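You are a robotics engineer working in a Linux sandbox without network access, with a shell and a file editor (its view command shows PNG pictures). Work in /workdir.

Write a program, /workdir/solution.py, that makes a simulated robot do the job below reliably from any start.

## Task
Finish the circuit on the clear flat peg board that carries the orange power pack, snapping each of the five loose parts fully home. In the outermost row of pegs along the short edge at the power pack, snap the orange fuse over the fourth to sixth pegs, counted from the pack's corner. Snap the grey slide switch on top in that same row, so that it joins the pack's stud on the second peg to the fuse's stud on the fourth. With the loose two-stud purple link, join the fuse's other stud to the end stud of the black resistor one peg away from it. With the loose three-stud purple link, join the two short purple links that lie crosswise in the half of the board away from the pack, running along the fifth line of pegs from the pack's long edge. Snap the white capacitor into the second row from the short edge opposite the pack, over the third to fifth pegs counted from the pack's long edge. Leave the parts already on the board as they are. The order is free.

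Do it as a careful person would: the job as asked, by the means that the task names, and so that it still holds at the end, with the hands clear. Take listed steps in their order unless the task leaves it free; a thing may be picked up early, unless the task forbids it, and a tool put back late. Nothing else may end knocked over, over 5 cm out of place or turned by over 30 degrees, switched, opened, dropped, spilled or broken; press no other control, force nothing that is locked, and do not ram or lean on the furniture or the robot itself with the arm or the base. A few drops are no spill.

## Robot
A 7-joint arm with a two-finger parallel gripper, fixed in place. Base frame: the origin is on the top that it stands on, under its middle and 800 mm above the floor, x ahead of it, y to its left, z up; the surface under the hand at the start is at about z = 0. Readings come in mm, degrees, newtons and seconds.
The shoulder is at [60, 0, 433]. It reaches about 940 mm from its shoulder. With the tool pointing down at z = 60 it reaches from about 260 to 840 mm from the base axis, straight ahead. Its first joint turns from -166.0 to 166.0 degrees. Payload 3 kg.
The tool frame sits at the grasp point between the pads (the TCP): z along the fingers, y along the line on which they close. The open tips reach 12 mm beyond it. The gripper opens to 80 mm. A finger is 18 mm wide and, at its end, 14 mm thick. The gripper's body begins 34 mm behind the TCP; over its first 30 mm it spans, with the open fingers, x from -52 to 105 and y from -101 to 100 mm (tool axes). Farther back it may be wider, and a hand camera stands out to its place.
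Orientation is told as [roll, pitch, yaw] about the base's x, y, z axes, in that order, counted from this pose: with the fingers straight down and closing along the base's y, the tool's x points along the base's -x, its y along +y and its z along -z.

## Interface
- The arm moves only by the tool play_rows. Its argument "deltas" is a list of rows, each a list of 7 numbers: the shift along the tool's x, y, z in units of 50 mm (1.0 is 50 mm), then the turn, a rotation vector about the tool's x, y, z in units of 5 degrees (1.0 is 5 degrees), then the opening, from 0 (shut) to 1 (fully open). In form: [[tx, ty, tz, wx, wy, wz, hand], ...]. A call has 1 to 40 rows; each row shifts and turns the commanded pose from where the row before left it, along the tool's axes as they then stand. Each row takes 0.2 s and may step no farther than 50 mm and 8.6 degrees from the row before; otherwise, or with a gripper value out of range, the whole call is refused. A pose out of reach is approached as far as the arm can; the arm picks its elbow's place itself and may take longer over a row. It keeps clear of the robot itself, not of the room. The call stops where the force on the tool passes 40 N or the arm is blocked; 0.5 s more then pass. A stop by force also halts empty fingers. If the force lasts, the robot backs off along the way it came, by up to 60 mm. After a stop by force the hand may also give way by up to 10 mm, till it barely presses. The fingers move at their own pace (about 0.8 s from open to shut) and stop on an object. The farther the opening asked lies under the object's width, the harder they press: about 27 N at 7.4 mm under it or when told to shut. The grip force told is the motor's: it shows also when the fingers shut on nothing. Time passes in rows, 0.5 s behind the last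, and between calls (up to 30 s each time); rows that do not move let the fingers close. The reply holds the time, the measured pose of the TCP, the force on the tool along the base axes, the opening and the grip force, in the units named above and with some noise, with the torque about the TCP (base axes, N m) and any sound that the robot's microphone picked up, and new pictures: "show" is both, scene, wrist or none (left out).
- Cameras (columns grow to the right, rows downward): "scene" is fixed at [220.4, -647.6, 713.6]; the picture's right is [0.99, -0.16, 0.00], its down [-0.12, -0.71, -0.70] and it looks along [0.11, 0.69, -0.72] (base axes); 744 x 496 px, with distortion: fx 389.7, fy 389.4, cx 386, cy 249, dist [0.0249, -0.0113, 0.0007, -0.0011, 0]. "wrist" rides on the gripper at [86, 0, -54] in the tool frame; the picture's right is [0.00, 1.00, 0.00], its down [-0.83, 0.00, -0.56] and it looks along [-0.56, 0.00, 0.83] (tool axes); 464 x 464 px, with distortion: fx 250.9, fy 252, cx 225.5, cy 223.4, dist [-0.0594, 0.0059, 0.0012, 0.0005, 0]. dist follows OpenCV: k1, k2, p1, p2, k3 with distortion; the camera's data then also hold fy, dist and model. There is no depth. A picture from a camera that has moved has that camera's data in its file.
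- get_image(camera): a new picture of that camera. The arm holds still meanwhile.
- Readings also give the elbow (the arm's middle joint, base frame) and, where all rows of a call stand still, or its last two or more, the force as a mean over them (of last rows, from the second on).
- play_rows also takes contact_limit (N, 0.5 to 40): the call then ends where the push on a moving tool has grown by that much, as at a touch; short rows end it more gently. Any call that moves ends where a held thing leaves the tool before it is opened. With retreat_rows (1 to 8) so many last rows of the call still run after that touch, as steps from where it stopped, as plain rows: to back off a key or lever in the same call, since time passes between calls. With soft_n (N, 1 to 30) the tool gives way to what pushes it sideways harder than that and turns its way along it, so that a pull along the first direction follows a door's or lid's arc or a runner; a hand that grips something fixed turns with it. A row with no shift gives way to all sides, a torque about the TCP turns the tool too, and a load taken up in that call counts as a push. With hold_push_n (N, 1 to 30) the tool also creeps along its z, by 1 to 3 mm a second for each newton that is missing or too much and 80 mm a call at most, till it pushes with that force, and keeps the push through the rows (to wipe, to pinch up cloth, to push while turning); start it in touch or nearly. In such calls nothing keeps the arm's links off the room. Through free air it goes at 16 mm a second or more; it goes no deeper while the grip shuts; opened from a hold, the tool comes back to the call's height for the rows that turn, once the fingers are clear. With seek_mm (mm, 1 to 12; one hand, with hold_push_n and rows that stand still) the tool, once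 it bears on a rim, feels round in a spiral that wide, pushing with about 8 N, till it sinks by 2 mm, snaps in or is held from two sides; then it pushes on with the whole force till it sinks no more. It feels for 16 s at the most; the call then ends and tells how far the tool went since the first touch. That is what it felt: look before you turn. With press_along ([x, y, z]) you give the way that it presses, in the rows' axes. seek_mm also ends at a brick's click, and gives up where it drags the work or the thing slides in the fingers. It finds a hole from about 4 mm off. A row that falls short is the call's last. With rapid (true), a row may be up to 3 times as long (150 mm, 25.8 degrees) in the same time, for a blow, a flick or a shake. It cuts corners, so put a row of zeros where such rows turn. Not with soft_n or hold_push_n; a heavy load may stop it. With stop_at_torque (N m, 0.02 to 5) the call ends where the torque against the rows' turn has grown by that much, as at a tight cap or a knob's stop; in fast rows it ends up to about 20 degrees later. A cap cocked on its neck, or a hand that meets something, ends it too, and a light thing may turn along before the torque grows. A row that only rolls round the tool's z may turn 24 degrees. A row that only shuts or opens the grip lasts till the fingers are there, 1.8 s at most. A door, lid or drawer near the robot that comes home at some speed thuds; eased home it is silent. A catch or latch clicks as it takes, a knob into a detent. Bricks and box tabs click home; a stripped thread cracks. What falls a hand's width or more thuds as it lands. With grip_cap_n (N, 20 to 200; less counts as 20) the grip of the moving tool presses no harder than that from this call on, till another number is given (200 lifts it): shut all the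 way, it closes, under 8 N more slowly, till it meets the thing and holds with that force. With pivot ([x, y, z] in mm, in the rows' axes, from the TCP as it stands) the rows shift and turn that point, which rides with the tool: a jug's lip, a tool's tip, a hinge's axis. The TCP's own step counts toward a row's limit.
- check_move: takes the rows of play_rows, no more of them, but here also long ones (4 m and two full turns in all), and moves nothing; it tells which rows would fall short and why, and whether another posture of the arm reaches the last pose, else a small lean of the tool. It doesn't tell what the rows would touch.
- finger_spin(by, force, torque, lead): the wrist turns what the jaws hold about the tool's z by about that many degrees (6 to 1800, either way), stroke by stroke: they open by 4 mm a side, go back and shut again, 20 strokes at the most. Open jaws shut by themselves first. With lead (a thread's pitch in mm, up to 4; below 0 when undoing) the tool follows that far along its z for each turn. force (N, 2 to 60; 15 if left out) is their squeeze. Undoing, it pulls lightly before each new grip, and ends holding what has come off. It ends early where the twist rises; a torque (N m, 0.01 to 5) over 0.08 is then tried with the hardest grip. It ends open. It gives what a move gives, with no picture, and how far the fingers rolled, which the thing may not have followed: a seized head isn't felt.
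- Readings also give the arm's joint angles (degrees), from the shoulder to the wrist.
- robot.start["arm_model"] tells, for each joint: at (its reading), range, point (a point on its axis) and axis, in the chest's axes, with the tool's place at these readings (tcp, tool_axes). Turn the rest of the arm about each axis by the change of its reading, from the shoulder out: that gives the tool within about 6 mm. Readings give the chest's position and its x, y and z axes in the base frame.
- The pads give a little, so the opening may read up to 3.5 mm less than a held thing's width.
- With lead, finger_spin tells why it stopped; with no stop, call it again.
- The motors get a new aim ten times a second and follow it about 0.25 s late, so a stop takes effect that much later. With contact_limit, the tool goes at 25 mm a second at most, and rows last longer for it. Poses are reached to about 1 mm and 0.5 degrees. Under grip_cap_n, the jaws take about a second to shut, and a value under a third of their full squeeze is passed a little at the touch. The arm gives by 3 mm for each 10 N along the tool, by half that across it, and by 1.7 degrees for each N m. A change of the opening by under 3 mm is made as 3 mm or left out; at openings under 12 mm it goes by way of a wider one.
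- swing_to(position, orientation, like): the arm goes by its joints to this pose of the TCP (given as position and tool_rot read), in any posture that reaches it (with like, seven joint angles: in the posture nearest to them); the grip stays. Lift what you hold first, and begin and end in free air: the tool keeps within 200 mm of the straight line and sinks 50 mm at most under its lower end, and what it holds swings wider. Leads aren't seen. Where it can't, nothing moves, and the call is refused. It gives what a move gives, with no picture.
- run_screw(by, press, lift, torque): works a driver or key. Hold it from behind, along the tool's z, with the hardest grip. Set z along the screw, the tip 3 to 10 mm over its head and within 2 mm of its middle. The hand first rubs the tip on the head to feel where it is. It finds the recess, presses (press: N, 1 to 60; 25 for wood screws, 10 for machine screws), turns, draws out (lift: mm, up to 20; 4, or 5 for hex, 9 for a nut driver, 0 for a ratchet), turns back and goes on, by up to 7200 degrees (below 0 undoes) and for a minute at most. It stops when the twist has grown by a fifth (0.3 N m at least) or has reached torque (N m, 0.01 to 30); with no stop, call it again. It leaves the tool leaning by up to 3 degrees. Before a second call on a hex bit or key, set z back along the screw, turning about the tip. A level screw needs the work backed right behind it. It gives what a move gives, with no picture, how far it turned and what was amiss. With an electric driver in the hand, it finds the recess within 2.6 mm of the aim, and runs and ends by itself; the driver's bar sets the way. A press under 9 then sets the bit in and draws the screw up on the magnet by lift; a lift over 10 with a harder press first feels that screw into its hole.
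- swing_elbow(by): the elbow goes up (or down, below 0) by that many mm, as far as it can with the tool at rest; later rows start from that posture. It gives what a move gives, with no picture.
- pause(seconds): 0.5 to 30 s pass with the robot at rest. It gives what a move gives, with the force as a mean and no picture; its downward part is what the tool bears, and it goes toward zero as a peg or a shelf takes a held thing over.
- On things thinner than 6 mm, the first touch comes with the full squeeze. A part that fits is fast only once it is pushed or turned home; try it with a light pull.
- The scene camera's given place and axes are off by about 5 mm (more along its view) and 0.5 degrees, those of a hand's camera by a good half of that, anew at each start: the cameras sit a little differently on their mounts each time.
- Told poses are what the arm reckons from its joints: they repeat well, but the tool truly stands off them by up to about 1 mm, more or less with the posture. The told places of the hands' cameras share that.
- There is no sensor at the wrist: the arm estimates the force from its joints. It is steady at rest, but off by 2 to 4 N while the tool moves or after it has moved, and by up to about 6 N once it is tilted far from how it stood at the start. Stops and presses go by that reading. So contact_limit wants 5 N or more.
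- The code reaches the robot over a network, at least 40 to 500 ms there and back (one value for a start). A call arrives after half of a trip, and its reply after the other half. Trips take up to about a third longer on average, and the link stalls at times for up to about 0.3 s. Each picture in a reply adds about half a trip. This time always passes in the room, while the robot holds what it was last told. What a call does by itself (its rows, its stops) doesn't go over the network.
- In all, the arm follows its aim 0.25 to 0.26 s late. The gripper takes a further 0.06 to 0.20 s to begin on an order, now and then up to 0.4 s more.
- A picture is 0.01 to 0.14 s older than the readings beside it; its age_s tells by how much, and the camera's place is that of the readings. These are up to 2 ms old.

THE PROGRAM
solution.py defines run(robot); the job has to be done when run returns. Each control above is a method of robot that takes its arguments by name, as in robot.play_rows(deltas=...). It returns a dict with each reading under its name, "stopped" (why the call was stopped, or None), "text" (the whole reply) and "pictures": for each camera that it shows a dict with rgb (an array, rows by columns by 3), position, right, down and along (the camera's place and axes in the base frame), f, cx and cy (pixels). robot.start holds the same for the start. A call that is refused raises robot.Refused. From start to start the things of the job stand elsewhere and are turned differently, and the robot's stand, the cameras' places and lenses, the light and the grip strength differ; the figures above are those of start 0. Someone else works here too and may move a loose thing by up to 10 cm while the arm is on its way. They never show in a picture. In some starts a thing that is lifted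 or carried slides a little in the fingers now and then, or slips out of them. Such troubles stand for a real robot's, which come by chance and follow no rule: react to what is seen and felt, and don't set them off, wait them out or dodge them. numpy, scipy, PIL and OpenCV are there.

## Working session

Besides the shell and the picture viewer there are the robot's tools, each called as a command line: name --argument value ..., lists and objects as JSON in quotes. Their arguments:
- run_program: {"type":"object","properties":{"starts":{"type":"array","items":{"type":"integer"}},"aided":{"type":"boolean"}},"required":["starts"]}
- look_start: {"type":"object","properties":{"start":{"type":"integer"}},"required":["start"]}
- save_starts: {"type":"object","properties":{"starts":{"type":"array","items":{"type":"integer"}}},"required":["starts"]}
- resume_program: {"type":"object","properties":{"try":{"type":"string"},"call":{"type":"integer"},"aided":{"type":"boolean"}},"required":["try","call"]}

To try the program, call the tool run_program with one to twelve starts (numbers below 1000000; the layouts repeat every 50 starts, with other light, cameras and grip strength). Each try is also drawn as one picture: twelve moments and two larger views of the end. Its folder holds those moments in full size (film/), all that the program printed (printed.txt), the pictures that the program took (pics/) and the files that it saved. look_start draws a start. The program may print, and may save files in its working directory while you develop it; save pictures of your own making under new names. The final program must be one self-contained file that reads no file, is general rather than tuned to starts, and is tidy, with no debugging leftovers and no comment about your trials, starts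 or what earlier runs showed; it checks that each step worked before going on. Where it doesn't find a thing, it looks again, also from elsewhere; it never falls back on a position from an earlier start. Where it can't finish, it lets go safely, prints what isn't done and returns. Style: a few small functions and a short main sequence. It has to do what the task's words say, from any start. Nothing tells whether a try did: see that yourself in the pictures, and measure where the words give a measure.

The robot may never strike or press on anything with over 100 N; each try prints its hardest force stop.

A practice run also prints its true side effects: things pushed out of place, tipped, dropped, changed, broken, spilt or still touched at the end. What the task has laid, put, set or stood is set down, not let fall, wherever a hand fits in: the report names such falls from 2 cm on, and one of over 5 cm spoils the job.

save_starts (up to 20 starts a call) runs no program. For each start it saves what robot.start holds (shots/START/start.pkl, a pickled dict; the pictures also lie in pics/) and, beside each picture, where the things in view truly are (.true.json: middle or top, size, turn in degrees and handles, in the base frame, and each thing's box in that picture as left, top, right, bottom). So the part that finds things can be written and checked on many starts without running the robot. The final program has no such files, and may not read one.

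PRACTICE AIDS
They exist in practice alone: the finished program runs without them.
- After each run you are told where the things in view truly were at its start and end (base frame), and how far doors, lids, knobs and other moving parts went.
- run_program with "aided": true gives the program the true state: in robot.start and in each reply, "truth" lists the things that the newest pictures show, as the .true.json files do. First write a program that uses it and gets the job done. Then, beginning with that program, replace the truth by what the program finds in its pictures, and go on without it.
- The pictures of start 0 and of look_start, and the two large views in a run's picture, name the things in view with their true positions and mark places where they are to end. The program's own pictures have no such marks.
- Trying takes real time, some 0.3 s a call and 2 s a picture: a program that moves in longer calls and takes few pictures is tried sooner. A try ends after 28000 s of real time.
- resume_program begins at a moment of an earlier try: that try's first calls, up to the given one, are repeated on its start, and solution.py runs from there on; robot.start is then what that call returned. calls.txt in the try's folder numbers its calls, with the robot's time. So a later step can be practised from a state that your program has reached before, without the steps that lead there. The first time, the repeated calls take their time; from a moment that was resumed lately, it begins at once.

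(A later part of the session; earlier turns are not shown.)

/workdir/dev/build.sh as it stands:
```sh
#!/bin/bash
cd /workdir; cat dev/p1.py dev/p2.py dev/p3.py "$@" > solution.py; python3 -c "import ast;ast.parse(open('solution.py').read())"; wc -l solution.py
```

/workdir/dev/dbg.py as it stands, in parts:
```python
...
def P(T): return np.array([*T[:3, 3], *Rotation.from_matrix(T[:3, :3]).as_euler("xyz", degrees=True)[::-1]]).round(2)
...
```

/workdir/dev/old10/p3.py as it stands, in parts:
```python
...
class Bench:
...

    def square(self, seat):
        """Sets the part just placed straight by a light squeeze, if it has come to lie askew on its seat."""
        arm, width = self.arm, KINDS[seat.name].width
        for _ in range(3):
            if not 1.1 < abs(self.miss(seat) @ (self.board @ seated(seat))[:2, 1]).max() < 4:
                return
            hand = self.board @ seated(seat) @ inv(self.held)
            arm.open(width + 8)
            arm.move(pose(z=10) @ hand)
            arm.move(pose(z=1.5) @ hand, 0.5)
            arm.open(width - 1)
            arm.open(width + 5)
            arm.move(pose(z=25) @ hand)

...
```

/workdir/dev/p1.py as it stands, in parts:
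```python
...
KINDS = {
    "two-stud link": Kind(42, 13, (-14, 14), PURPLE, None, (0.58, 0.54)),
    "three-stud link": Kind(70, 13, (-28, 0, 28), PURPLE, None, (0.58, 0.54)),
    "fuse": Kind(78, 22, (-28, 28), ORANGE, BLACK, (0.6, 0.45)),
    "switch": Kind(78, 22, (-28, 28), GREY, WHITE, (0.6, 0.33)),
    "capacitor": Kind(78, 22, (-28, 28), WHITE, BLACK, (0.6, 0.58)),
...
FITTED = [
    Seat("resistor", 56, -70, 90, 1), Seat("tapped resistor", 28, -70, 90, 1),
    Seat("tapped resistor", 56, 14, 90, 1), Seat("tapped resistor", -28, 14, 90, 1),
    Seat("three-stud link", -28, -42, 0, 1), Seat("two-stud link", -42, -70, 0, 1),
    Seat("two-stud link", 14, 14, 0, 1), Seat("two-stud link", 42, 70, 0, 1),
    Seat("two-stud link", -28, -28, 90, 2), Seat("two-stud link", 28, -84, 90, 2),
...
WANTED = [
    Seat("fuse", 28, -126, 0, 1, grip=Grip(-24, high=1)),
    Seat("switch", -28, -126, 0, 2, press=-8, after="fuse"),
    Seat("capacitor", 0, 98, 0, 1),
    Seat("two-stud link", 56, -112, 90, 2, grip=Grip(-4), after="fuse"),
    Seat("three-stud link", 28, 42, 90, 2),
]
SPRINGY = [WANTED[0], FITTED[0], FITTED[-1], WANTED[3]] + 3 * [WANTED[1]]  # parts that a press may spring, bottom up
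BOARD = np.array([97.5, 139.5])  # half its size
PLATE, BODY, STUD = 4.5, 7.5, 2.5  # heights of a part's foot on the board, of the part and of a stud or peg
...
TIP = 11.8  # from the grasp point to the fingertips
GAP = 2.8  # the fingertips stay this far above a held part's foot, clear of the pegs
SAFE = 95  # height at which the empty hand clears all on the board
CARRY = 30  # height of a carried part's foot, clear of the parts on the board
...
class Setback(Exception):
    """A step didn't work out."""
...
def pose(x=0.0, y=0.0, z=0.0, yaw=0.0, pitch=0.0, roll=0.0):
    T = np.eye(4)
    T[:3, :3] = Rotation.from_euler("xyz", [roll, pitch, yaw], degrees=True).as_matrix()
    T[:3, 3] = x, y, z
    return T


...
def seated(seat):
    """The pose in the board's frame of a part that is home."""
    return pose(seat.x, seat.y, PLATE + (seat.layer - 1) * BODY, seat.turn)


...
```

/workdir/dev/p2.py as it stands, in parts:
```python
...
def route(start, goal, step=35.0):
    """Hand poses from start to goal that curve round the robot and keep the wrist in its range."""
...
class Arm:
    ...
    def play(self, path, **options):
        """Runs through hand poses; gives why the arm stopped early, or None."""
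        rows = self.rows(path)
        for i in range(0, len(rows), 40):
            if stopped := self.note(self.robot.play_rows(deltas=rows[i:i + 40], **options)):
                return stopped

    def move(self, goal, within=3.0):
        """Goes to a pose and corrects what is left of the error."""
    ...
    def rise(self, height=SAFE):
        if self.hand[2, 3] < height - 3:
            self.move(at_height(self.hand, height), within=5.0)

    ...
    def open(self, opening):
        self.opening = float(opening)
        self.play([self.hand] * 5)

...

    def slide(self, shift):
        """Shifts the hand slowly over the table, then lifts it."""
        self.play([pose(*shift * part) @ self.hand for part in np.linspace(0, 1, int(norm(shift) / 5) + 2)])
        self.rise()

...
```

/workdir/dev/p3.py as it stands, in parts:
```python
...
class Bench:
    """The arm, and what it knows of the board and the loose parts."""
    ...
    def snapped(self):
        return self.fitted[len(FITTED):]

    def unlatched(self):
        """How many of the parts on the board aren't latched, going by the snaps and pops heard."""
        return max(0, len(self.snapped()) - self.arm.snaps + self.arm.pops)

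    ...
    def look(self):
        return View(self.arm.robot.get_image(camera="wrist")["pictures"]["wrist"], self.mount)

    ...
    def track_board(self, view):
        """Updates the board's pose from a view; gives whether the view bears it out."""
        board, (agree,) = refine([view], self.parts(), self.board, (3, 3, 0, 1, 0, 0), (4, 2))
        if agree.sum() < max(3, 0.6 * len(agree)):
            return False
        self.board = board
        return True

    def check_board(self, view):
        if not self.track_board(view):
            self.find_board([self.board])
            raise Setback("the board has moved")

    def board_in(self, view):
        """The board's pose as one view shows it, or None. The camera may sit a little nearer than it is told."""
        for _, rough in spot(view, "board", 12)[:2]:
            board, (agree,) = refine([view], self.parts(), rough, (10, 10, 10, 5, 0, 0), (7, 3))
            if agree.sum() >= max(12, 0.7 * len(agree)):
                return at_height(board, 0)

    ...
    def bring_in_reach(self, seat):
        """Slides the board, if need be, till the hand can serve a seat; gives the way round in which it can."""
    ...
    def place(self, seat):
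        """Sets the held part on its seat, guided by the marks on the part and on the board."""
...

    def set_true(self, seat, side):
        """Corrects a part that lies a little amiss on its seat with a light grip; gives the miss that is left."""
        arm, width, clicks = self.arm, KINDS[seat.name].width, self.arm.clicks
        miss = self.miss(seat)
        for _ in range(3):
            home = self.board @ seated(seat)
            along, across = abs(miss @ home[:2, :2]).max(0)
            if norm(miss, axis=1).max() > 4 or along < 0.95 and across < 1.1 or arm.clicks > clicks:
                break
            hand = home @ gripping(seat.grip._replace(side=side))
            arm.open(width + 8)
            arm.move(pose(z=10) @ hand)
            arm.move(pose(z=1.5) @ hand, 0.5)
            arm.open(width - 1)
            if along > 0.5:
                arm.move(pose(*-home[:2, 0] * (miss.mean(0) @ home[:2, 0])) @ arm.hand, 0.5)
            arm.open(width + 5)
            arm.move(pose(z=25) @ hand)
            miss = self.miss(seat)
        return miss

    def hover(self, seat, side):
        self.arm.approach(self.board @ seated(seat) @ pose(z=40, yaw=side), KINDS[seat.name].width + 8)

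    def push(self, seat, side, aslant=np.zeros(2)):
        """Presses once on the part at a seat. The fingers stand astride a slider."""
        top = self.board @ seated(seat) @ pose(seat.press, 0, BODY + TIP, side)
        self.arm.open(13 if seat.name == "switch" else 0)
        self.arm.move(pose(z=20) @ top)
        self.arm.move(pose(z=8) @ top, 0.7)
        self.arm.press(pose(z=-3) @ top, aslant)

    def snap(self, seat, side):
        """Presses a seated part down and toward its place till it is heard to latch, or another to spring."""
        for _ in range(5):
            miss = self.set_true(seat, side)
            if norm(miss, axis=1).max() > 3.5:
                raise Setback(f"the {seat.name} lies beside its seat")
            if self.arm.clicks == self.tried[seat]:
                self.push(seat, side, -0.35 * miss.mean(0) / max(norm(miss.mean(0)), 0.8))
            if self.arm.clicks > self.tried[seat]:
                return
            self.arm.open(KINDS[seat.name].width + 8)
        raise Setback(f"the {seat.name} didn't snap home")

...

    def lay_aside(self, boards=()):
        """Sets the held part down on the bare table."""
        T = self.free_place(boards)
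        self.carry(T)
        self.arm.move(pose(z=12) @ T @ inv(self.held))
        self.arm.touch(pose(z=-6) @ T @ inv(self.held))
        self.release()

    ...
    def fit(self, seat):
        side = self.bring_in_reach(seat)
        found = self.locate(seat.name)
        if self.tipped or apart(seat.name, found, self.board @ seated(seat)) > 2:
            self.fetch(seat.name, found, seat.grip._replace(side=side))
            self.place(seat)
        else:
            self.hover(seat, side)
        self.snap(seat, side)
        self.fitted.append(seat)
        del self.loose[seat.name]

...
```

View /workdir/tmp/s73.png

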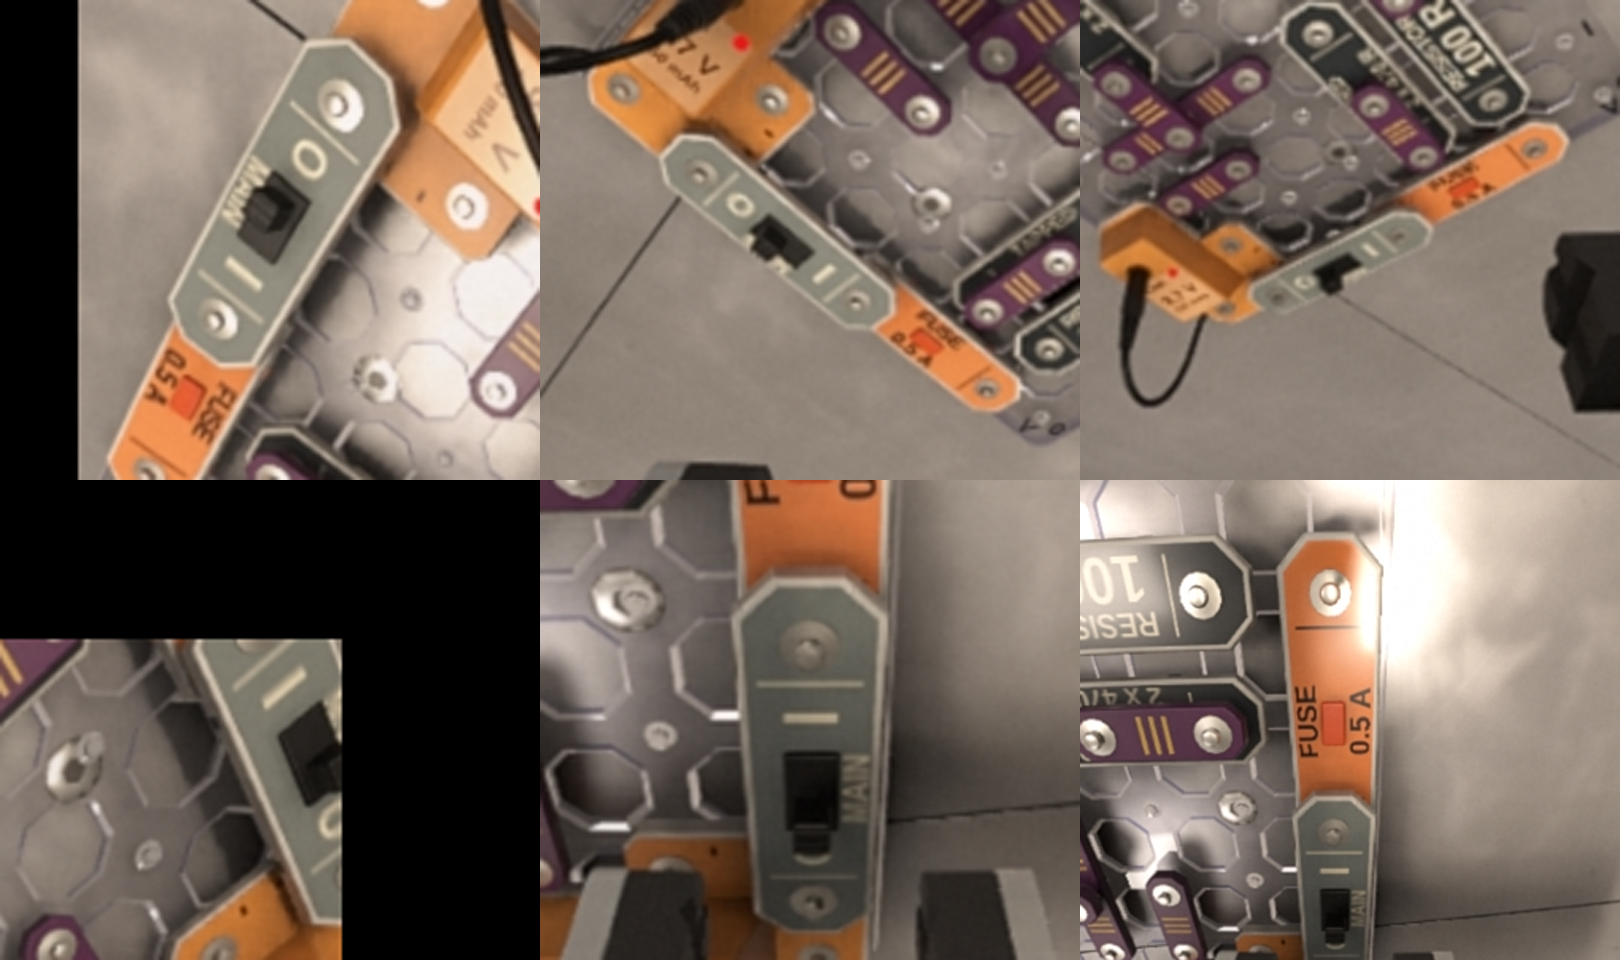

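```bash
cd /workdir; ls -d runs/05[6-9]* runs/06[0-3]*; for d in runs/05[6-9]* runs/06[0-3]*; do echo "== $d $(grep -o 'Seat("switch".*' $d/solution.py)"; head -c 900 $d/printed.txt; done; for x in 5 6 7; do echo "-- x$x"; head -40 dev/x$x.py; done | cut -c1-170
```

```text
runs/056_start159
runs/057_start157
runs/058_start159
runs/059_start152
runs/060_start156
runs/061_start156
runs/062_start156
runs/063_start156
== runs/056_start159 Seat("switch", -28, -126, 0, 2, after="fuse"),
before fuse [-1.48 -0.11 -0.8  -0.2  -1.16  0.  ] [2, 1, 0, 1]
before switch [-0.03 -0.23 -0.04  1.02  0.26  0.  ] [4, 3, 1, 4]
before two-stud link [-0.23  0.03 -0.2  -0.45  0.12 -0.  ] [3, 3, 3, 3]
before resistor [ 0.12  0.25  0.64 -1.    3.69  0.  ] [2, 0, 1, 2]
before tapped resistor [ 0.06  0.01 -0.04 -0.01 -0.01  0.  ] [3, 0, 3, 3]
before two-stud link [-0.02 -0.02  0.08  0.04 -0.14 -0.  ] [3, 1, 3, 3]
before two-stud link [ 0.04 -0.09  0.   -0.04 -0.17  0.  ] [3, 0, 3, 3]
('fuse', 28, -126) latched 1
('switch', -28, -126) latched 0
('two-stud link', 56, -112) latched 1
('capacitor', 0, 98) latched 1
('two-stud link', 28, -84) latched 1
('two-stud link', 56, -28) latched 1
after fuse [-1.42  0.22  0.47 -0.39 -0.49  0.  ] [1, 0, 0, 2]
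after switch [-0.14 -0.32 -0.39  1.13  0.37 -0.  ] [4, 2, 4, 4]
after two-stud link [-0.1   0.   -0.01 -0.53  0.   -0.  ] [3, 3, 3, 3]
after resistor== runs/057_start157 Seat("switch", -28, -126, 0, 2, after="fuse"),
held [-0.44 -0.45  0.9   0.08 -0.18  0.  ] 2 board [351.75 -76.72  64.38] hand [ -23.6    -0.6    14.7  -179.68    1.      0.1 ] [ 0.4 -1.7 -0.4]
open [ 0.01 -0.91  0.86 -1.36 -0.18 -0.  ] 2 board [351.48 -76.47  64.36] hand [ -23.67   -0.73   14.8  -179.66    1.      0.  ] [ 0.  -1.4 -0.8]
shut [-0.03  0.62  0.91 -0.71 -0.11 -0.  ] 2 board [351.41 -76.53  64.37] hand [ -23.52   -0.72   14.8  -179.67    1.      0.  ] [ 0.  -1.4 -1.6]
open [ 0.51  0.12  0.84  0.74 -0.11  0.  ] 2 board [349.37 -75.58  64.42] hand [ -23.59   -2.98   14.7  -179.72    1.      0.  ] [ 0.4 -1.4 -1.4]
up [ 0.48 -0.67  1.01  2.46  0.39  0.  ] 3 board [349.64 -75.71  64.49] hand [ -23.67   -2.64   39.1  -179.79    1.      0.  ] [ 1.5 -0.3 -1.4]
== runs/058_start159 Seat("switch", -28, -126, 0, 2, after="fuse"),
held [ 0.14 -0.29  0.84 -0.36 -0.15  0.  ] 2 board [ 474.69 -287.78  -51.4 ] hand [-23.49  -0.16  14.5  179.4    0.8   -0.3 ] [0.6 0.3 4.9]
open [ 0.45  0.58  0.86  1.32 -0.1   0.  ] 2 board [ 475.6  -287.05  -51.37] hand [-23.66  -1.26  14.6  179.37   0.8   -0.4 ] [ 0.9 -0.3 -0.7]
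shut [-0.5  -0.31  0.88  0.33 -0.2   0.  ] 2 board [ 475.07 -287.65  -51.42] hand [-23.67  -0.47  14.7  179.42   0.8   -0.4 ] [ 0.8 -0.4  0. ]
open [ 0.27  0.46  0.85  0.68 -0.12  0.  ] 2 board [ 475.09 -287.72  -51.42] hand [-23.74  -0.44  14.7  179.42   0.8   -0.4 ] [ 0.7 -0.4 -0.2]
up [0.25 0.03 1.01 1.34 0.3  0.  ] 3 board [ 474.96 -287.37  -51.39] hand [-23.97  -0.4   37.6  179.39   0.8   -0.4 ] [ 1.4 -1.7  0.2]
== runs/059_start152 Seat("switch", -28, -126, 0, 2, after="fuse"),
held [-0.24  0.6   0.88 -0.55 -0.15  0.  ] 2 board [ 607.44  -17.24 -109.61] hand [-24.72   0.79  14.8  179.21   0.6    0.  ] [-1.  -0.6  3.5]
open [ 0.15  0.59  0.86  1.96 -0.16  0.  ] 2 board [ 609.18  -17.67 -109.55] hand [-24.37  -1.3   14.7  179.65   1.1    0.2 ] [-1.2 -0.5  2.5]
shut [-0.25  0.61  0.88 -0.29 -0.15  0.  ] 2 board [ 607.56  -17.65 -109.82] hand [-24.29   0.25  14.7  179.92   1.1    0.1 ] [-0.5 -1.5  2.4]
open [-0.04  0.93  0.87  1.73 -0.17  0.  ] 2 board [ 609.11  -18.2  -109.73] hand [-24.49  -1.4   14.7  179.83   1.1    0.1 ] [-1.3 -1.4  0.6]
up [-0.18  0.35  0.92  2.9  -0.11  0.  ] 3 board [ 608.9   -17.93 -109.53] hand [-24.48  -1.25  39.5  179.63   1.1    0.1 ] [-1.  -1.   1.7]
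== runs/060_start156 Seat("switch", -28, -126, 0, 2, after="fuse"),
0 (0, 0) miss [ 0.63  0.18 -0.    0.08  0.06]  31.2/1.4  31.1/2.7  31.1/6.1  31.2/8.6  31.2/11.2  31.2/13.2  31.1/17.2  31.1/18.1  31.1/20.6  31.1/21.9  31.1/25.6  31.1/27.5  31.1/30.6  46.5/0.9
0 (0, 0) miss [ 0.62  0.24 -0.    0.09  0.06]  31.0/5.2  31.0/8.5  31.0/10.6  30.9/13.3  30.9/14.0  30.9/17.8  30.9/20.0  30.8/22.9  30.8/24.8  30.8/27.2  30.8/28.6  30.8/31.6  43.7/0.5
0 (0, 0) miss [ 0.45  0.38 -0.    0.14  0.04]  31.1/5.0  31.1/8.3  31.1/10.2  31.1/12.9  31.1/15.2  31.1/17.7  31.1/18.7  31.0/22.6  31.0/23.2  31.0/26.2  31.0/28.2  31.0/32.3  43.5/0.5
0 (0, 0) miss [ 0.6   0.35 -0.    0.13  0.06]  31.3/3.7  31.2/5.8  31.2/8.9  31.2/12.2  31.2/13.8  31.2/16.7  31.2/18.6!  45.5/0.8
== runs/061_start156 Seat("switch", -28, -126, 0, 2, after="fuse"),
14 (0, 0) miss [ 0.63  0.1  -0.    0.05  0.06]  31.1/5.8  31.1/9.1  31.1/11.2  31.1/13.8  31.1/15.6  31.0/16.7  31.0/20.6  31.0/21.7  31.0/25.6  31.0/26.7  30.9/29.4  43.6/1.5
14 (0, 0) miss [ 0.38  0.28 -0.    0.1   0.04]  31.1/2.5  31.1/5.3  31.0/7.8  31.0/9.7  30.9/12.1  30.9/14.2  30.9/18.2  30.8/19.1  30.8/21.9  30.8/23.9  30.7/26.8  30.7/27.8  30.7/31.9  45.6/1.2
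14 (0, 0) miss [ 0.22  0.7  -0.    0.25  0.01]  31.2/2.5  31.1/4.9  31.1/7.7  31.1/9.2  31.0/13.3  31.0/13.8  30.9/18.1  30.9/18.7  30.9/22.8  30.9/23.6  30.8/27.7  30.8/28.5  30.8/32.7  45.7/-0.2
14 (0, 0) miss [ 0.01  0.85 -0.    0.32 -0.01]  31.1/5.2  31.1/7.6  31.0/11.3  31.0/12.2  31.0/15.2  30.9/17.1  30.9/19.2  30.9/22.1  30.9/23.1  30.8/26.8  30.8/27.7  30.8/30.7  42.7/1.7
== runs/062_start156 Seat("switch", -28, -126, 0, 2, after="fuse"),
-12 (0, 0) miss [ 0.63  0.1  -0.    0.05  0.06]  31.0/1.8  30.9/5.1  31.1/7.1  31.1/8.5  31.1/12.2  31.1/13.1  31.1/16.9!  45.4/0.9?
-12 (0, 0) miss [ 0.5   0.3  -0.    0.12  0.05]  31.1/5.9  31.1/9.3  31.1/11.2  31.0/13.9  31.0/15.8  31.0/19.2  31.0/19.8  31.0/23.7  31.0/25.7  30.9/28.6  30.9/29.7  43.1/1.1
-12 (0, 0) miss [ 0.47  0.15 -0.    0.1   0.04]  31.2/0.8  31.1/4.6  31.1/6.0  31.1/7.9  31.1/11.6  31.1/12.8  31.1/16.6  31.1/17.3  31.1/21.1  31.1/22.1  31.0/24.9  31.0/27.0  31.0/29.9  31.0/30.7  46.0/1.5
-12 (0, 0) miss [ 0.18  0.29 -0.    0.13  0.01]  31.2/1.9  31.1/6.4  31.1/7.7  31.1/11.2  31.1/12.1  31.1/14.0  31.1/18.5!  45.4/1.7
== runs/063_start156 Seat("switch", -28, -126, 0, 2, after="fuse"),
21 (0, 0) miss [ 0.63  0.1  -0.    0.05  0.06]  33.8/3.4  33.6/4.6  33.5/7.7  33.4/9.1  33.3/12.8  33.3/14.1  33.2/17.4  33.2/20.3  33.1/21.1  33.1/23.5  33.1/25.4  33.0/26.5  33.0/28.3  33.0/32.7  48.6/0.9
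21 (0, 0) miss [-0.95  0.59  0.    0.22 -0.11]  35.5/3.8  35.3/5.5  34.6/7.9  33.9/8.6  33.7/11.8  33.6/13.0  33.5/15.0  33.4/17.9  33.4/17.7  33.2/19.2  33.3/22.2  33.2/22.5  33.2/29.0  49.7/-0.2
21 (0, 0) miss [-1.07  0.82  0.    0.33 -0.13]  35.4/2.6  35.1/4.8  34.7/6.2  33.9/8.8  33.7/12.1  33.6/13.9  33.5/16.1  33.4/17.7  33.4/23.9  33.5/21.3  33.5/23.6  33.3/29.3  50.0/0.9
21 (0, 0) miss [-0.94  1.04  0.    0.79 -0.13]  35.1/3.1  34.9/5.5  34.3/6.4  33.7/9.0  33.6/10.7  33.5/12.7  33.4/15.7  33.3/17.5  33.3/20.7  33.3/21.7  33.2/29.1  33.2/25.0  33.1/33.1  48.3/-1.0
-- x5

# ---- development: tips both links first
_survey = Bench.survey
def tip(self, name, T):
    arm = self.arm; T = self.rolling(name, T)
    before, after = T @ pose(-7) @ pinching(50), T @ pinching(-24)
    arm.approach(pose(z=15) @ before, 80); arm.touch(before); arm.open(0)
    arm.travel(pose(z=8) @ after, 35); arm.open(80); arm.rise()
def survey(self):
    _survey(self)
    for name in ("three-stud link", "two-stud link"):
        pass
    self.tried += [s for s in WANTED if "link" not in s.name]
_tipped = set()
Bench.survey = survey
def _fit(self, seat):
    if seat.name not in _tipped:
        _tipped.add(seat.name); name = seat.name
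        T = self.locate(name); self.tipped = True
        self.move_aside(name, T)
        tip(self, name, self.loose[name])
    self.fetch(seat.name, self.locate(seat.name), Grip(0, 180)); print(_spy.n, "righted", seat.name); self.lay_aside()
Bench.fit = _fit
WANTED[3] = WANTED[3]._replace(after=None)
-- x6

# ---- development: rolls a link round and round, by the truth
_survey = Bench.survey
def truth(self, name):
    tn = {'two-stud link': 'short link', 'three-stud link': 'upper medium link'}[name]
    for cam in ("scene", "wrist"):
        tr = self.arm.robot.get_image(camera=cam)["truth"]
        c = [x for x in tr if x["name"] == tn and norm(np.array(x["centre"][:2]) - self.arm.hand[:2, 3]) < 70]
        if c: return c[0]
    return None
def show(x): return "-" if x is None else f"t{x.get('tilt',0)}z{x['centre'][2]:.0f}"
def survey(self):
    _survey(self)
    arm = self.arm
    for name, offs in (("two-stud link", (2, 3.5, 5)), ("three-stud link", (2, 3.5))):
        T = self.locate(name); self.tipped = True
        self.move_aside(name, T)
        U = self.rolling(name, self.loose[name]); up = U
        for off in offs:
            out = []
            for k in range(7):
                arm.approach(pose(z=15) @ up @ pose(off) @ pinching(50), 80) if k == 0 and off == offs[0] else (arm.open(80), arm.travel(pose(z=15) @ up @ pose(off) @ pin
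                arm.touch(up @ pose(off) @ pinching(50)); arm.open(0)
                a = truth(self, name); w = arm.reply["gripper_width"]
                if w < 30: out.append(f"[empty {show(a)}]"); arm.open(80); arm.rise(50); continue
                arm.travel(pose(z=8) @ U @ pinching(-24), 35); arm.touch(pose(z=-2) @ U @ pinching(-24))
                b = truth(self, name); z = arm.hand[2, 3]
                arm.open(w + 5); arm.move(pose(z=35) @ arm.hand)
                c = truth(self, name)
                out.append(f"[{show(a)} {show(b)} h{z:.1f} > {show(c)}]")
                up = pose(*c["centre"][:2], 0, heading(U) + wrap(2 * (c["yaw"] - heading(U))) / 2)
            print(name[:3], off, *out)
        self.loose[name] = up @ pose(yaw=90); arm.rise()
    self.fitted += WANTED; self.tried += WANTED
Bench.survey = survey
-- x7

# ---- development: presses a sunk switch in several ways
def _run(robot):
    b = Bench(robot); arm = b.arm; seat = WANTED[1]
    b.fitted += [WANTED[0]]
    b.mount = pose(1.81, 0.36, 3.45, -0.07, 0.54, -0.13); b.board = pose(471.63, 464.0, 0, 171.83); arm.opening = 13
    for at, aslant in WAYS:
        arm.open(30)
        view = b.look(); b.track_board(view); home = b.board @ seated(seat)
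        T, (ag,) = _refine([view], [("switch", pose())], home, (2, 2, 0.1, 2, 1, 0), (3, 2))
        top = home @ pose(at, z=BODY + TIP, yaw=180)
        arm.open(0); arm.move(pose(z=20) @ top); arm.move(pose(z=10) @ top, 0.7)
        n = len(_log)
        arm.press(pose(z=-3) @ top, home[:2, :2] @ np.array(aslant, float))
        print(at, aslant, "miss", P(inv(home) @ T)[:5], *[re.search(r"\[(.*?)\]", l)[1].split(",")[2] + "/" + re.search(r"F \[(.*?)\]", l)[1].split(",")[2].strip() + ("!"
        arm.move(home @ pose(z=BODY + TIP + 15, yaw=180))
        if arm.latched: break
WAYS = [(21, (0, 0))] * 4
```

```bash
cd /workdir; cp dev/p3.py tmp/p3_settrue.py; cat > dev/x10.py <<'E'

# ---- development: state of 071_start25 after the switch's second press
def _run(robot):
    b = Bench(robot); arm = b.arm; seat = WANTED[1]
    arm.opening = 13.0
    b.board = pose(532.5, 412.25, 0, 173.2); b.mount = pose(2.14, 0.19, -2.62, 0.01, 0.02, -0.07)
    b.fitted += [WANTED[0], WANTED[1]]; arm.snaps = 2; arm.pops = 1
    ways = [(at, d, s) for d in (7, 5.5) for s in ((0, 0), (-.3, 0), (0, .3), (0, -.3), (.3, 0)) for at in (-8, -16, 0)]
    for k, (at, d, s) in enumerate(ways):
        if k % 3 == 0:
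            arm.move(b.board @ seated(seat) @ pose(z=40, yaw=180)); b.track_board(b.look())
        top = b.board @ seated(seat) @ pose(at, 0, BODY + TIP)
        was = b.unlatched()
        way = [top @ pose(s[0] * z, s[1] * z, -z, 180) for z in np.linspace(0, d, 5)]
        path = route(arm.hand, top @ pose(z=16, yaw=180)) + [top @ pose(z=8, yaw=180), top @ pose(z=3, yaw=180)] + way + [way[-1], top @ pose(z=2, yaw=180), top @ pose(z=16, yaw=180)]
        st = arm.play(path)
        print(at, d, s, "was", "loose" if was else "LATCHED", re.findall(r"heard:.*", arm.reply["text"]), st or "")
    arm.rise(150); b.look()
E
dev/build.sh dev/dbg.py dev/x10.py
```

```text
1367 solution.py
```

resume_program --try "runs/071_start25" --call 152 --aided true

```text
start 25: the program ran to its end; ended at 372 s after 52 calls; force stops 0; side effects: work board was pushed out of place; picture: runs/075_start25/film.png
truly, at the start (base frame, mm): circuit board middle [575.0, 618.0, 4.0], turned 177.0 degrees; main switch middle [177.0, 600.0, 12.0], slid to 0.0 (shut 0.0, open 6.0); slide switch module middle [180.0, 600.0, 5.0], turned 0.0 degrees; short link middle [280.0, 470.0, 5.0], turned 0.0 degrees; fuse module middle [180.0, 680.0, 5.0], turned 0.0 degrees
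truly, at the end (base frame, mm): circuit board middle [545.0, 423.0, 4.0], turned 173.0 degrees; main switch middle [591.0, 543.0, 24.0], slid to 0.0 (shut 0.0, open 6.0); lead middle [653.0, 519.0, 43.0]; slide switch module middle [588.0, 544.0, 17.0], turned 172.0 degrees; jack plug middle [634.0, 489.0, 35.0], turned 173.0 degrees; power pack middle [626.0, 511.0, 16.0], turned 173.0 degrees; short link middle [527.0, 509.0, 17.0], turned 173.0 degrees; fuse module middle [533.0, 551.0, 10.0], turned 173.0 degrees; short link middle [595.0, 487.0, 10.0], turned 173.0 degrees; tapped resistor middle [526.0, 496.0, 10.0], turned 173.0 degrees; lower medium link middle [578.0, 461.0, 10.0], turned 173.0 degrees; short link middle [576.0, 447.0, 17.0], turned 173.0 degrees; resistor module middle [498.0, 499.0, 10.0], turned 173.0 degrees; short link middle [493.0, 457.0, 17.0], turned 173.0 degrees; tapped resistor middle [571.0, 405.0, 10.0], turned 173.0 degrees; short link middle [529.0, 410.0, 10.0], turned 173.0 degrees
truly, parts that move: main switch slides from 0 (shut) to 6 (open) mm: 0 at the start, 0 to 0 on the way, 0 at the end
-8 7 (0, 0) was loose [] 
-16 7 (0, 0) was loose [] 
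0 7 (0, 0) was loose [] 
-8 7 (-0.3, 0) was loose [] 
-16 7 (-0.3, 0) was loose [] 
0 7 (-0.3, 0) was loose ['heard: snap'] 
-8 7 (0, 0.3) was LATCHED ['heard: pop'] 
-16 7 (0, 0.3) was loose [] 
0 7 (0, 0.3) was loose [] 
-8 7 (0, -0.3) was loose [] 
-16 7 (0, -0.3) was loose ['heard: snap'] 
0 7 (0, -0.3) was LATCHED ['heard: pop'] 
-8 7 (0.3, 0) was loose [] 
-16 7 (0.3, 0) was loose [] 
0 7 (0.3, 0) was loose [] 
-8 5.5 (0, 0) was loose [] 
-16 5.5 (0, 0) was loose [] 
0 5.5 (0, 0) was loose [] 
-8 5.5 (-0.3, 0) was loose [] 
-16 5.5 (-0.3, 0) was loose [] 
0 5.5 (-0.3, 0) was loose [] 
-8 5.5 (0, 0.3) was loose [] 
-16 5.5 (0, 0.3) was loose [] 
0 5.5 (0, 0.3) was loose [] 
-8 5.5 (0, -0.3) was loose ['heard: snap'] 
-16 5.5 (0, -0.3) was LATCHED ['heard: pop'] 
0 5.5 (0, -0.3) was loose [] 
-8 5.5 (0.3, 0) was loose [] 
-16 5.5 (0.3, 0) was loose [] 
0 5.5 (0.3, 0) was loose []
```

```bash
cd /workdir; python3 - <<'E'
s=open('dev/p3.py').read(); o=open('dev/old10/p3.py').read()
a,b="    def set_true(self","    def lay_aside(self"
new=o[o.index("    def square(self"):o.index("    def snap(self, seat, side):")]+'''    def tap(self, seat, side):
        """Taps a part that has sunk without latching, leaning the push all ways in turn, till it latches."""
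        arm = self.arm
        for turn in range(0, 24 * 45, 45):
            arm.opening = float(KINDS[seat.name].width + 8)
            arm.move(self.board @ seated(seat) @ pose(z=40, yaw=side))
            before = self.board
            self.check_board(self.look())
            self.slid += self.board[:2, 3] - before[:2, 3]
            arm.open(ASTRIDE)
            for way in (turn, turn + 180):
                latched = arm.snaps - arm.pops
                arm.tap(self.board @ seated(seat) @ pose(seat.press, 0, BODY + TIP, side), way)
                if arm.snaps - arm.pops > latched:
                    return

    def snap(self, seat, side):
        """Presses a seated part down and toward its place till it is heard to latch, or another to spring."""
        for _ in range(2 if seat == SWITCH else 5):
            miss = self.miss(seat)
            if norm(miss, axis=1).max() > 3.5:
                raise Setback(f"the {seat.name} lies beside its seat")
            self.push(seat, side, -0.35 * miss.mean(0) / max(norm(miss.mean(0)), 0.8))
            if seat == SWITCH and self.arm.clicks == self.tried[seat]:
                self.tap(seat, side)
            if self.arm.clicks > self.tried[seat]:
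                return
            self.arm.open(KINDS[seat.name].width + 8)
        raise Setback(f"the {seat.name} didn't snap home")

    def secure(self):
        """Presses parts again till all are latched; first the newest, if only one is loose."""
        while self.unlatched() and self.spare_presses > 0:
            for seat in self.snapped()[-1:] * (2 if self.unlatched() == 1 else 0) + SPRINGY:
                if self.unlatched() and seat in self.fitted:
                    self.spare_presses -= 3 if seat == SWITCH else 1
                    side = self.bring_in_reach(seat)
                    self.hover(seat, side)
                    self.check_board(self.look())
                    (self.tap if seat == SWITCH else self.push)(seat, side)

'''
s=s[:s.index(a)]+new+s[s.index(b):]
s=s.replace("            self.place(seat)\n","            self.place(seat)\n            self.square(seat)\n")
s=s.replace('self.arm.open(13 if seat.name == "switch" else 0)','self.arm.open(ASTRIDE if seat == SWITCH else 0)')
s=s.replace('"""Presses once on the part at a seat. The fingers stand astride a slider."""','"""Presses once on the part at a seat."""')
open('dev/p3.py','w').write(s)
s=open('dev/p2.py').read()
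s=s.replace('''    def slide(self, shift):''','''    def tap(self, top, way):
        """Presses briefly, with about 23 N, on what the fingertips meet at a pose, leaning the push one way."""
        slant = np.append(0.3 * pose(yaw=way)[:2, 0], -1)
        stroke = [pose(*slant * depth) @ top for depth in (0, 1.75, 3.5, 5.25, 7, 7)]
        above = [pose(z=height) @ top for height in (16, 8, 3)]
        self.play(route(self.hand, above[0]) + above[1:] + stroke + [above[2], above[0]])

    def slide(self, shift):''')
open('dev/p2.py','w').write(s)
s=open('dev/p1.py').read()
s=s.replace('''SPRINGY = [WANTED[0], FITTED[0], FITTED[-1], WANTED[3]] + 3 * [WANTED[1]]  # parts that a press may spring, bottom up''','''SWITCH = WANTED[1]
SPRINGY = [WANTED[0], FITTED[0], FITTED[-1], WANTED[3], SWITCH]  # parts that a press may spring, bottom up''')
s=s.replace('''SAFE = 95''','''ASTRIDE = 13  # the opening at which the fingers press on the switch either side of its slider
SAFE = 95''')
open('dev/p1.py','w').write(s)
E
cat > dev/x10.py <<'E'

# ---- development: state of 071_start25 after the switch's second press
def _run(robot):
    b = Bench(robot); arm = b.arm
    arm.opening = 13.0
    b.board = pose(532.5, 412.25, 0, 173.2); b.mount = pose(2.14, 0.19, -2.62, 0.01, 0.02, -0.07)
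    b.dark = cKDTree([[5000, 5000]])
    b.fitted += [WANTED[0], WANTED[1]]; arm.snaps = 2; arm.pops = 1
    for k in range(7):
        n = _spy.n
        b.tap(SWITCH, 180)
        print("calls", _spy.n - n, "snaps", arm.snaps, "pops", arm.pops, "unlatched", b.unlatched(), "slid", b.slid.round(1), P(b.board))
        if _spy.n > 130: break
    arm.rise(150); b.look()
E
dev/build.sh dev/dbg.py dev/x10.py
```

```text
1377 solution.py
```

resume_program --try "runs/071_start25" --call 152 --aided true

```text
start 25: the program ran to its end; ended at 411 s after 81 calls; force stops 0; side effects: work board was pushed out of place; picture: runs/076_start25/film.png
truly, at the start (base frame, mm): circuit board middle [575.0, 618.0, 4.0], turned 177.0 degrees; main switch middle [177.0, 600.0, 12.0], slid to 0.0 (shut 0.0, open 6.0); slide switch module middle [180.0, 600.0, 5.0], turned 0.0 degrees; short link middle [280.0, 470.0, 5.0], turned 0.0 degrees; fuse module middle [180.0, 680.0, 5.0], turned 0.0 degrees
truly, at the end (base frame, mm): circuit board middle [549.0, 427.0, 4.0], turned 173.0 degrees; lead middle [658.0, 523.0, 43.0]; main switch middle [596.0, 548.0, 25.0], slid to 0.0 (shut 0.0, open 6.0); jack plug middle [639.0, 493.0, 35.0], turned 173.0 degrees; slide switch module middle [593.0, 548.0, 17.0], turned 172.0 degrees; power pack middle [631.0, 516.0, 16.0], turned 173.0 degrees; short link middle [600.0, 491.0, 10.0], turned 173.0 degrees; short link middle [532.0, 514.0, 17.0], turned 173.0 degrees; fuse module middle [538.0, 556.0, 10.0], turned 173.0 degrees; lower medium link middle [583.0, 465.0, 10.0], turned 173.0 degrees; tapped resistor middle [531.0, 500.0, 10.0], turned 173.0 degrees; short link middle [581.0, 451.0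, 17.0], turned 173.0 degrees; resistor module middle [503.0, 504.0, 10.0], turned 173.0 degrees; short link middle [497.0, 462.0, 17.0], turned 173.0 degrees; tapped resistor middle [575.0, 410.0, 10.0], turned 173.0 degrees; short link middle [534.0, 415.0, 10.0], turned 173.0 degrees
truly, parts that move: main switch slides from 0 (shut) to 6 (open) mm: 0 at the start, 0 to 0 on the way, 0 at the end
calls 9 snaps 3 pops 1 unlatched 0 slid [1.1 0.9] [533.57 413.1    0.   173.17   0.     0.  ]
calls 9 snaps 4 pops 2 unlatched 0 slid [3.9 2.7] [536.36 414.95   0.   173.06   0.     0.  ]
calls 14 snaps 5 pops 3 unlatched 0 slid [7.1 5.8] [539.63 418.1    0.   172.87   0.     0.  ]
calls 19 snaps 6 pops 4 unlatched 0 slid [10.1  8.4] [542.59 420.68   0.   172.79   0.     0.  ]
calls 9 snaps 7 pops 5 unlatched 0 slid [11.3 10.5] [543.81 422.73   0.   172.78   0.     0.  ]
calls 5 snaps 8 pops 6 unlatched 0 slid [12.2 11.3] [544.72 423.51   0.   172.77   0.     0.  ]
calls 14 snaps 9 pops 7 unlatched 0 slid [15.3 13.5] [547.85 425.77   0.   172.62   0.     0.  ]
```

```bash
cd /workdir; python3 - <<'E'
s=open('dev/p3.py').read()
s=s.replace('''                    self.board = board
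                    return self.track_board(view)
''','''                    self.board = board
                    self.track_board(view)
                    return
''')
s=s.replace("for turn in range(0, 24 * 45, 45):","for turn in 45 * np.arange(24):")
s=s.replace('''                    self.spare_presses -= 3 if seat == SWITCH else 1
                    side = self.bring_in_reach(seat)
                    self.hover(seat, side)
                    self.check_board(self.look())
                    (self.tap if seat == SWITCH else self.push)(seat, side)
''','''                    self.spare_presses -= 3 if seat == SWITCH else 1
                    self.press_again(seat)

    def press_again(self, seat):
        side = self.bring_in_reach(seat)
        self.hover(seat, side)
        if seat == SWITCH:
            self.tap(seat, side)
        else:
            self.check_board(self.look())
            self.push(seat, side)
''')
s=s.replace('''"""The board's pose as one view shows it, or None. The camera may sit a little nearer than it is told."""''','''"""The board's pose as one view shows it, or None. The camera's told height may be a little off."""''')
open('dev/p3.py','w').write(s)
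E
dev/build.sh; awk 'length>120' solution.py; python3 -m pyflakes solution.py 2>&1 | head; diff dev/old10/p3.py dev/p3.py | head -150; grep -n "open(\"\|pickle\|truth" solution.py
```

```text
1298 solution.py
python3.13: No module named pyflakes
70a71,77
>     def board_in(self, view):
>         """The board's pose as one view shows it, or None. The camera's told height may be a little off."""
>         for _, rough in spot(view, "board", 12)[:2]:
>             board, (agree,) = refine([view], self.parts(), rough, (10, 10, 10, 5, 0, 0), (7, 3))
>             if agree.sum() >= max(12, 0.7 * len(agree)):
>                 return at_height(board, 0)
> 
74,78c81,84
<                 for _, rough in spot(view, "board", 12)[:2]:
<                     board, (agree,) = refine([view], self.parts(), rough, (10, 10, 0, 5, 0, 0), (7, 3))
<                     if agree.sum() >= max(12, 0.7 * len(agree)):
<                         self.board = board
<                         return
---
>                 if (board := self.board_in(view)) is not None:
>                     self.board = board
>                     self.track_board(view)
>                     return
80a87,97
>     def calibrate(self, high):
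>         """Finds how the hand's camera sits on its mount, from high views of the board and from low ones."""
>         places = [T[:2, 3] for T in map(self.board_in, high) if T is not None]
>         self.board[:2, 3] = np.mean(places or [self.board[:2, 3]], 0)
>         views = high + list(self.look_round(self.board, 140, spread=45))
>         self.board, agree = refine(views, self.parts(), self.board, (5, 5, 0, 2, 0, 0), (12, 7, 3, 2),
>                                    mount_freedom=(5, 5, 5, 0.5, 0.5, 0.5))
>         if sum(marks.sum() < 0.5 * len(marks) - 2 for marks in agree) > 2:
>             raise Setback("the views of the board disagree")
>         self.mount = inv(views[0].told) @ views[0].camera
> 
88,93c105
<         views = high + list(self.look_round(self.board, 140, spread=45))
<         self.board, agree = refine(views, self.parts(), self.board, (5, 5, 0, 2, 0, 0), (7, 3, 2),
<                                    mount_freedom=(5, 5, 5, 0.5, 0.5, 0.5))
<         if any(marks.sum() < 0.5 * len(marks) - 2 for marks in agree):
<             raise Setback("the views of the board disagree")
<         self.mount = inv(views[0].told) @ views[0].camera
---
>         self.calibrate(high)
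410c422
<         """Presses once on the part at a seat. The fingers stand astride a slider."""
---
>         """Presses once on the part at a seat."""
412c424
<         self.arm.open(13 if seat.name == "switch" else 0)
---
>         self.arm.open(ASTRIDE if seat == SWITCH else 0)
416a429,444
>     def tap(self, seat, side):
>         """Taps a part that has sunk without latching, leaning the push all ways in turn, till it latches."""
>         arm = self.arm
>         for turn in 45 * np.arange(24):
>             arm.opening = float(KINDS[seat.name].width + 8)
>             arm.move(self.board @ seated(seat) @ pose(z=40, yaw=side))
>             before = self.board
>             self.check_board(self.look())
>             self.slid += self.board[:2, 3] - before[:2, 3]
>             arm.open(ASTRIDE)
>             for way in (turn, turn + 180):
>                 latched = arm.snaps - arm.pops
>                 arm.tap(self.board @ seated(seat) @ pose(seat.press, 0, BODY + TIP, side), way)
>                 if arm.snaps - arm.pops > latched:
>                     return
> 
419c447
<         for _ in range(5):
---
>         for _ in range(2 if seat == SWITCH else 5):
423a452,453
>             if seat == SWITCH and self.arm.clicks == self.tried[seat]:
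>                 self.tap(seat, side)
432c462
<             for seat in self.snapped()[-1:] * (3 if self.unlatched() == 1 else 0) + SPRINGY:
---
>             for seat in self.snapped()[-1:] * (2 if self.unlatched() == 1 else 0) + SPRINGY:
434,438c464,474
<                     self.spare_presses -= 1
<                     side = self.bring_in_reach(seat)
<                     self.hover(seat, side)
<                     self.check_board(self.look())
<                     self.push(seat, side)
---
>                     self.spare_presses -= 3 if seat == SWITCH else 1
>                     self.press_again(seat)
> 
>     def press_again(self, seat):
>         side = self.bring_in_reach(seat)
>         self.hover(seat, side)
>         if seat == SWITCH:
>             self.tap(seat, side)
>         else:
>             self.check_board(self.look())
>             self.push(seat, side)
```

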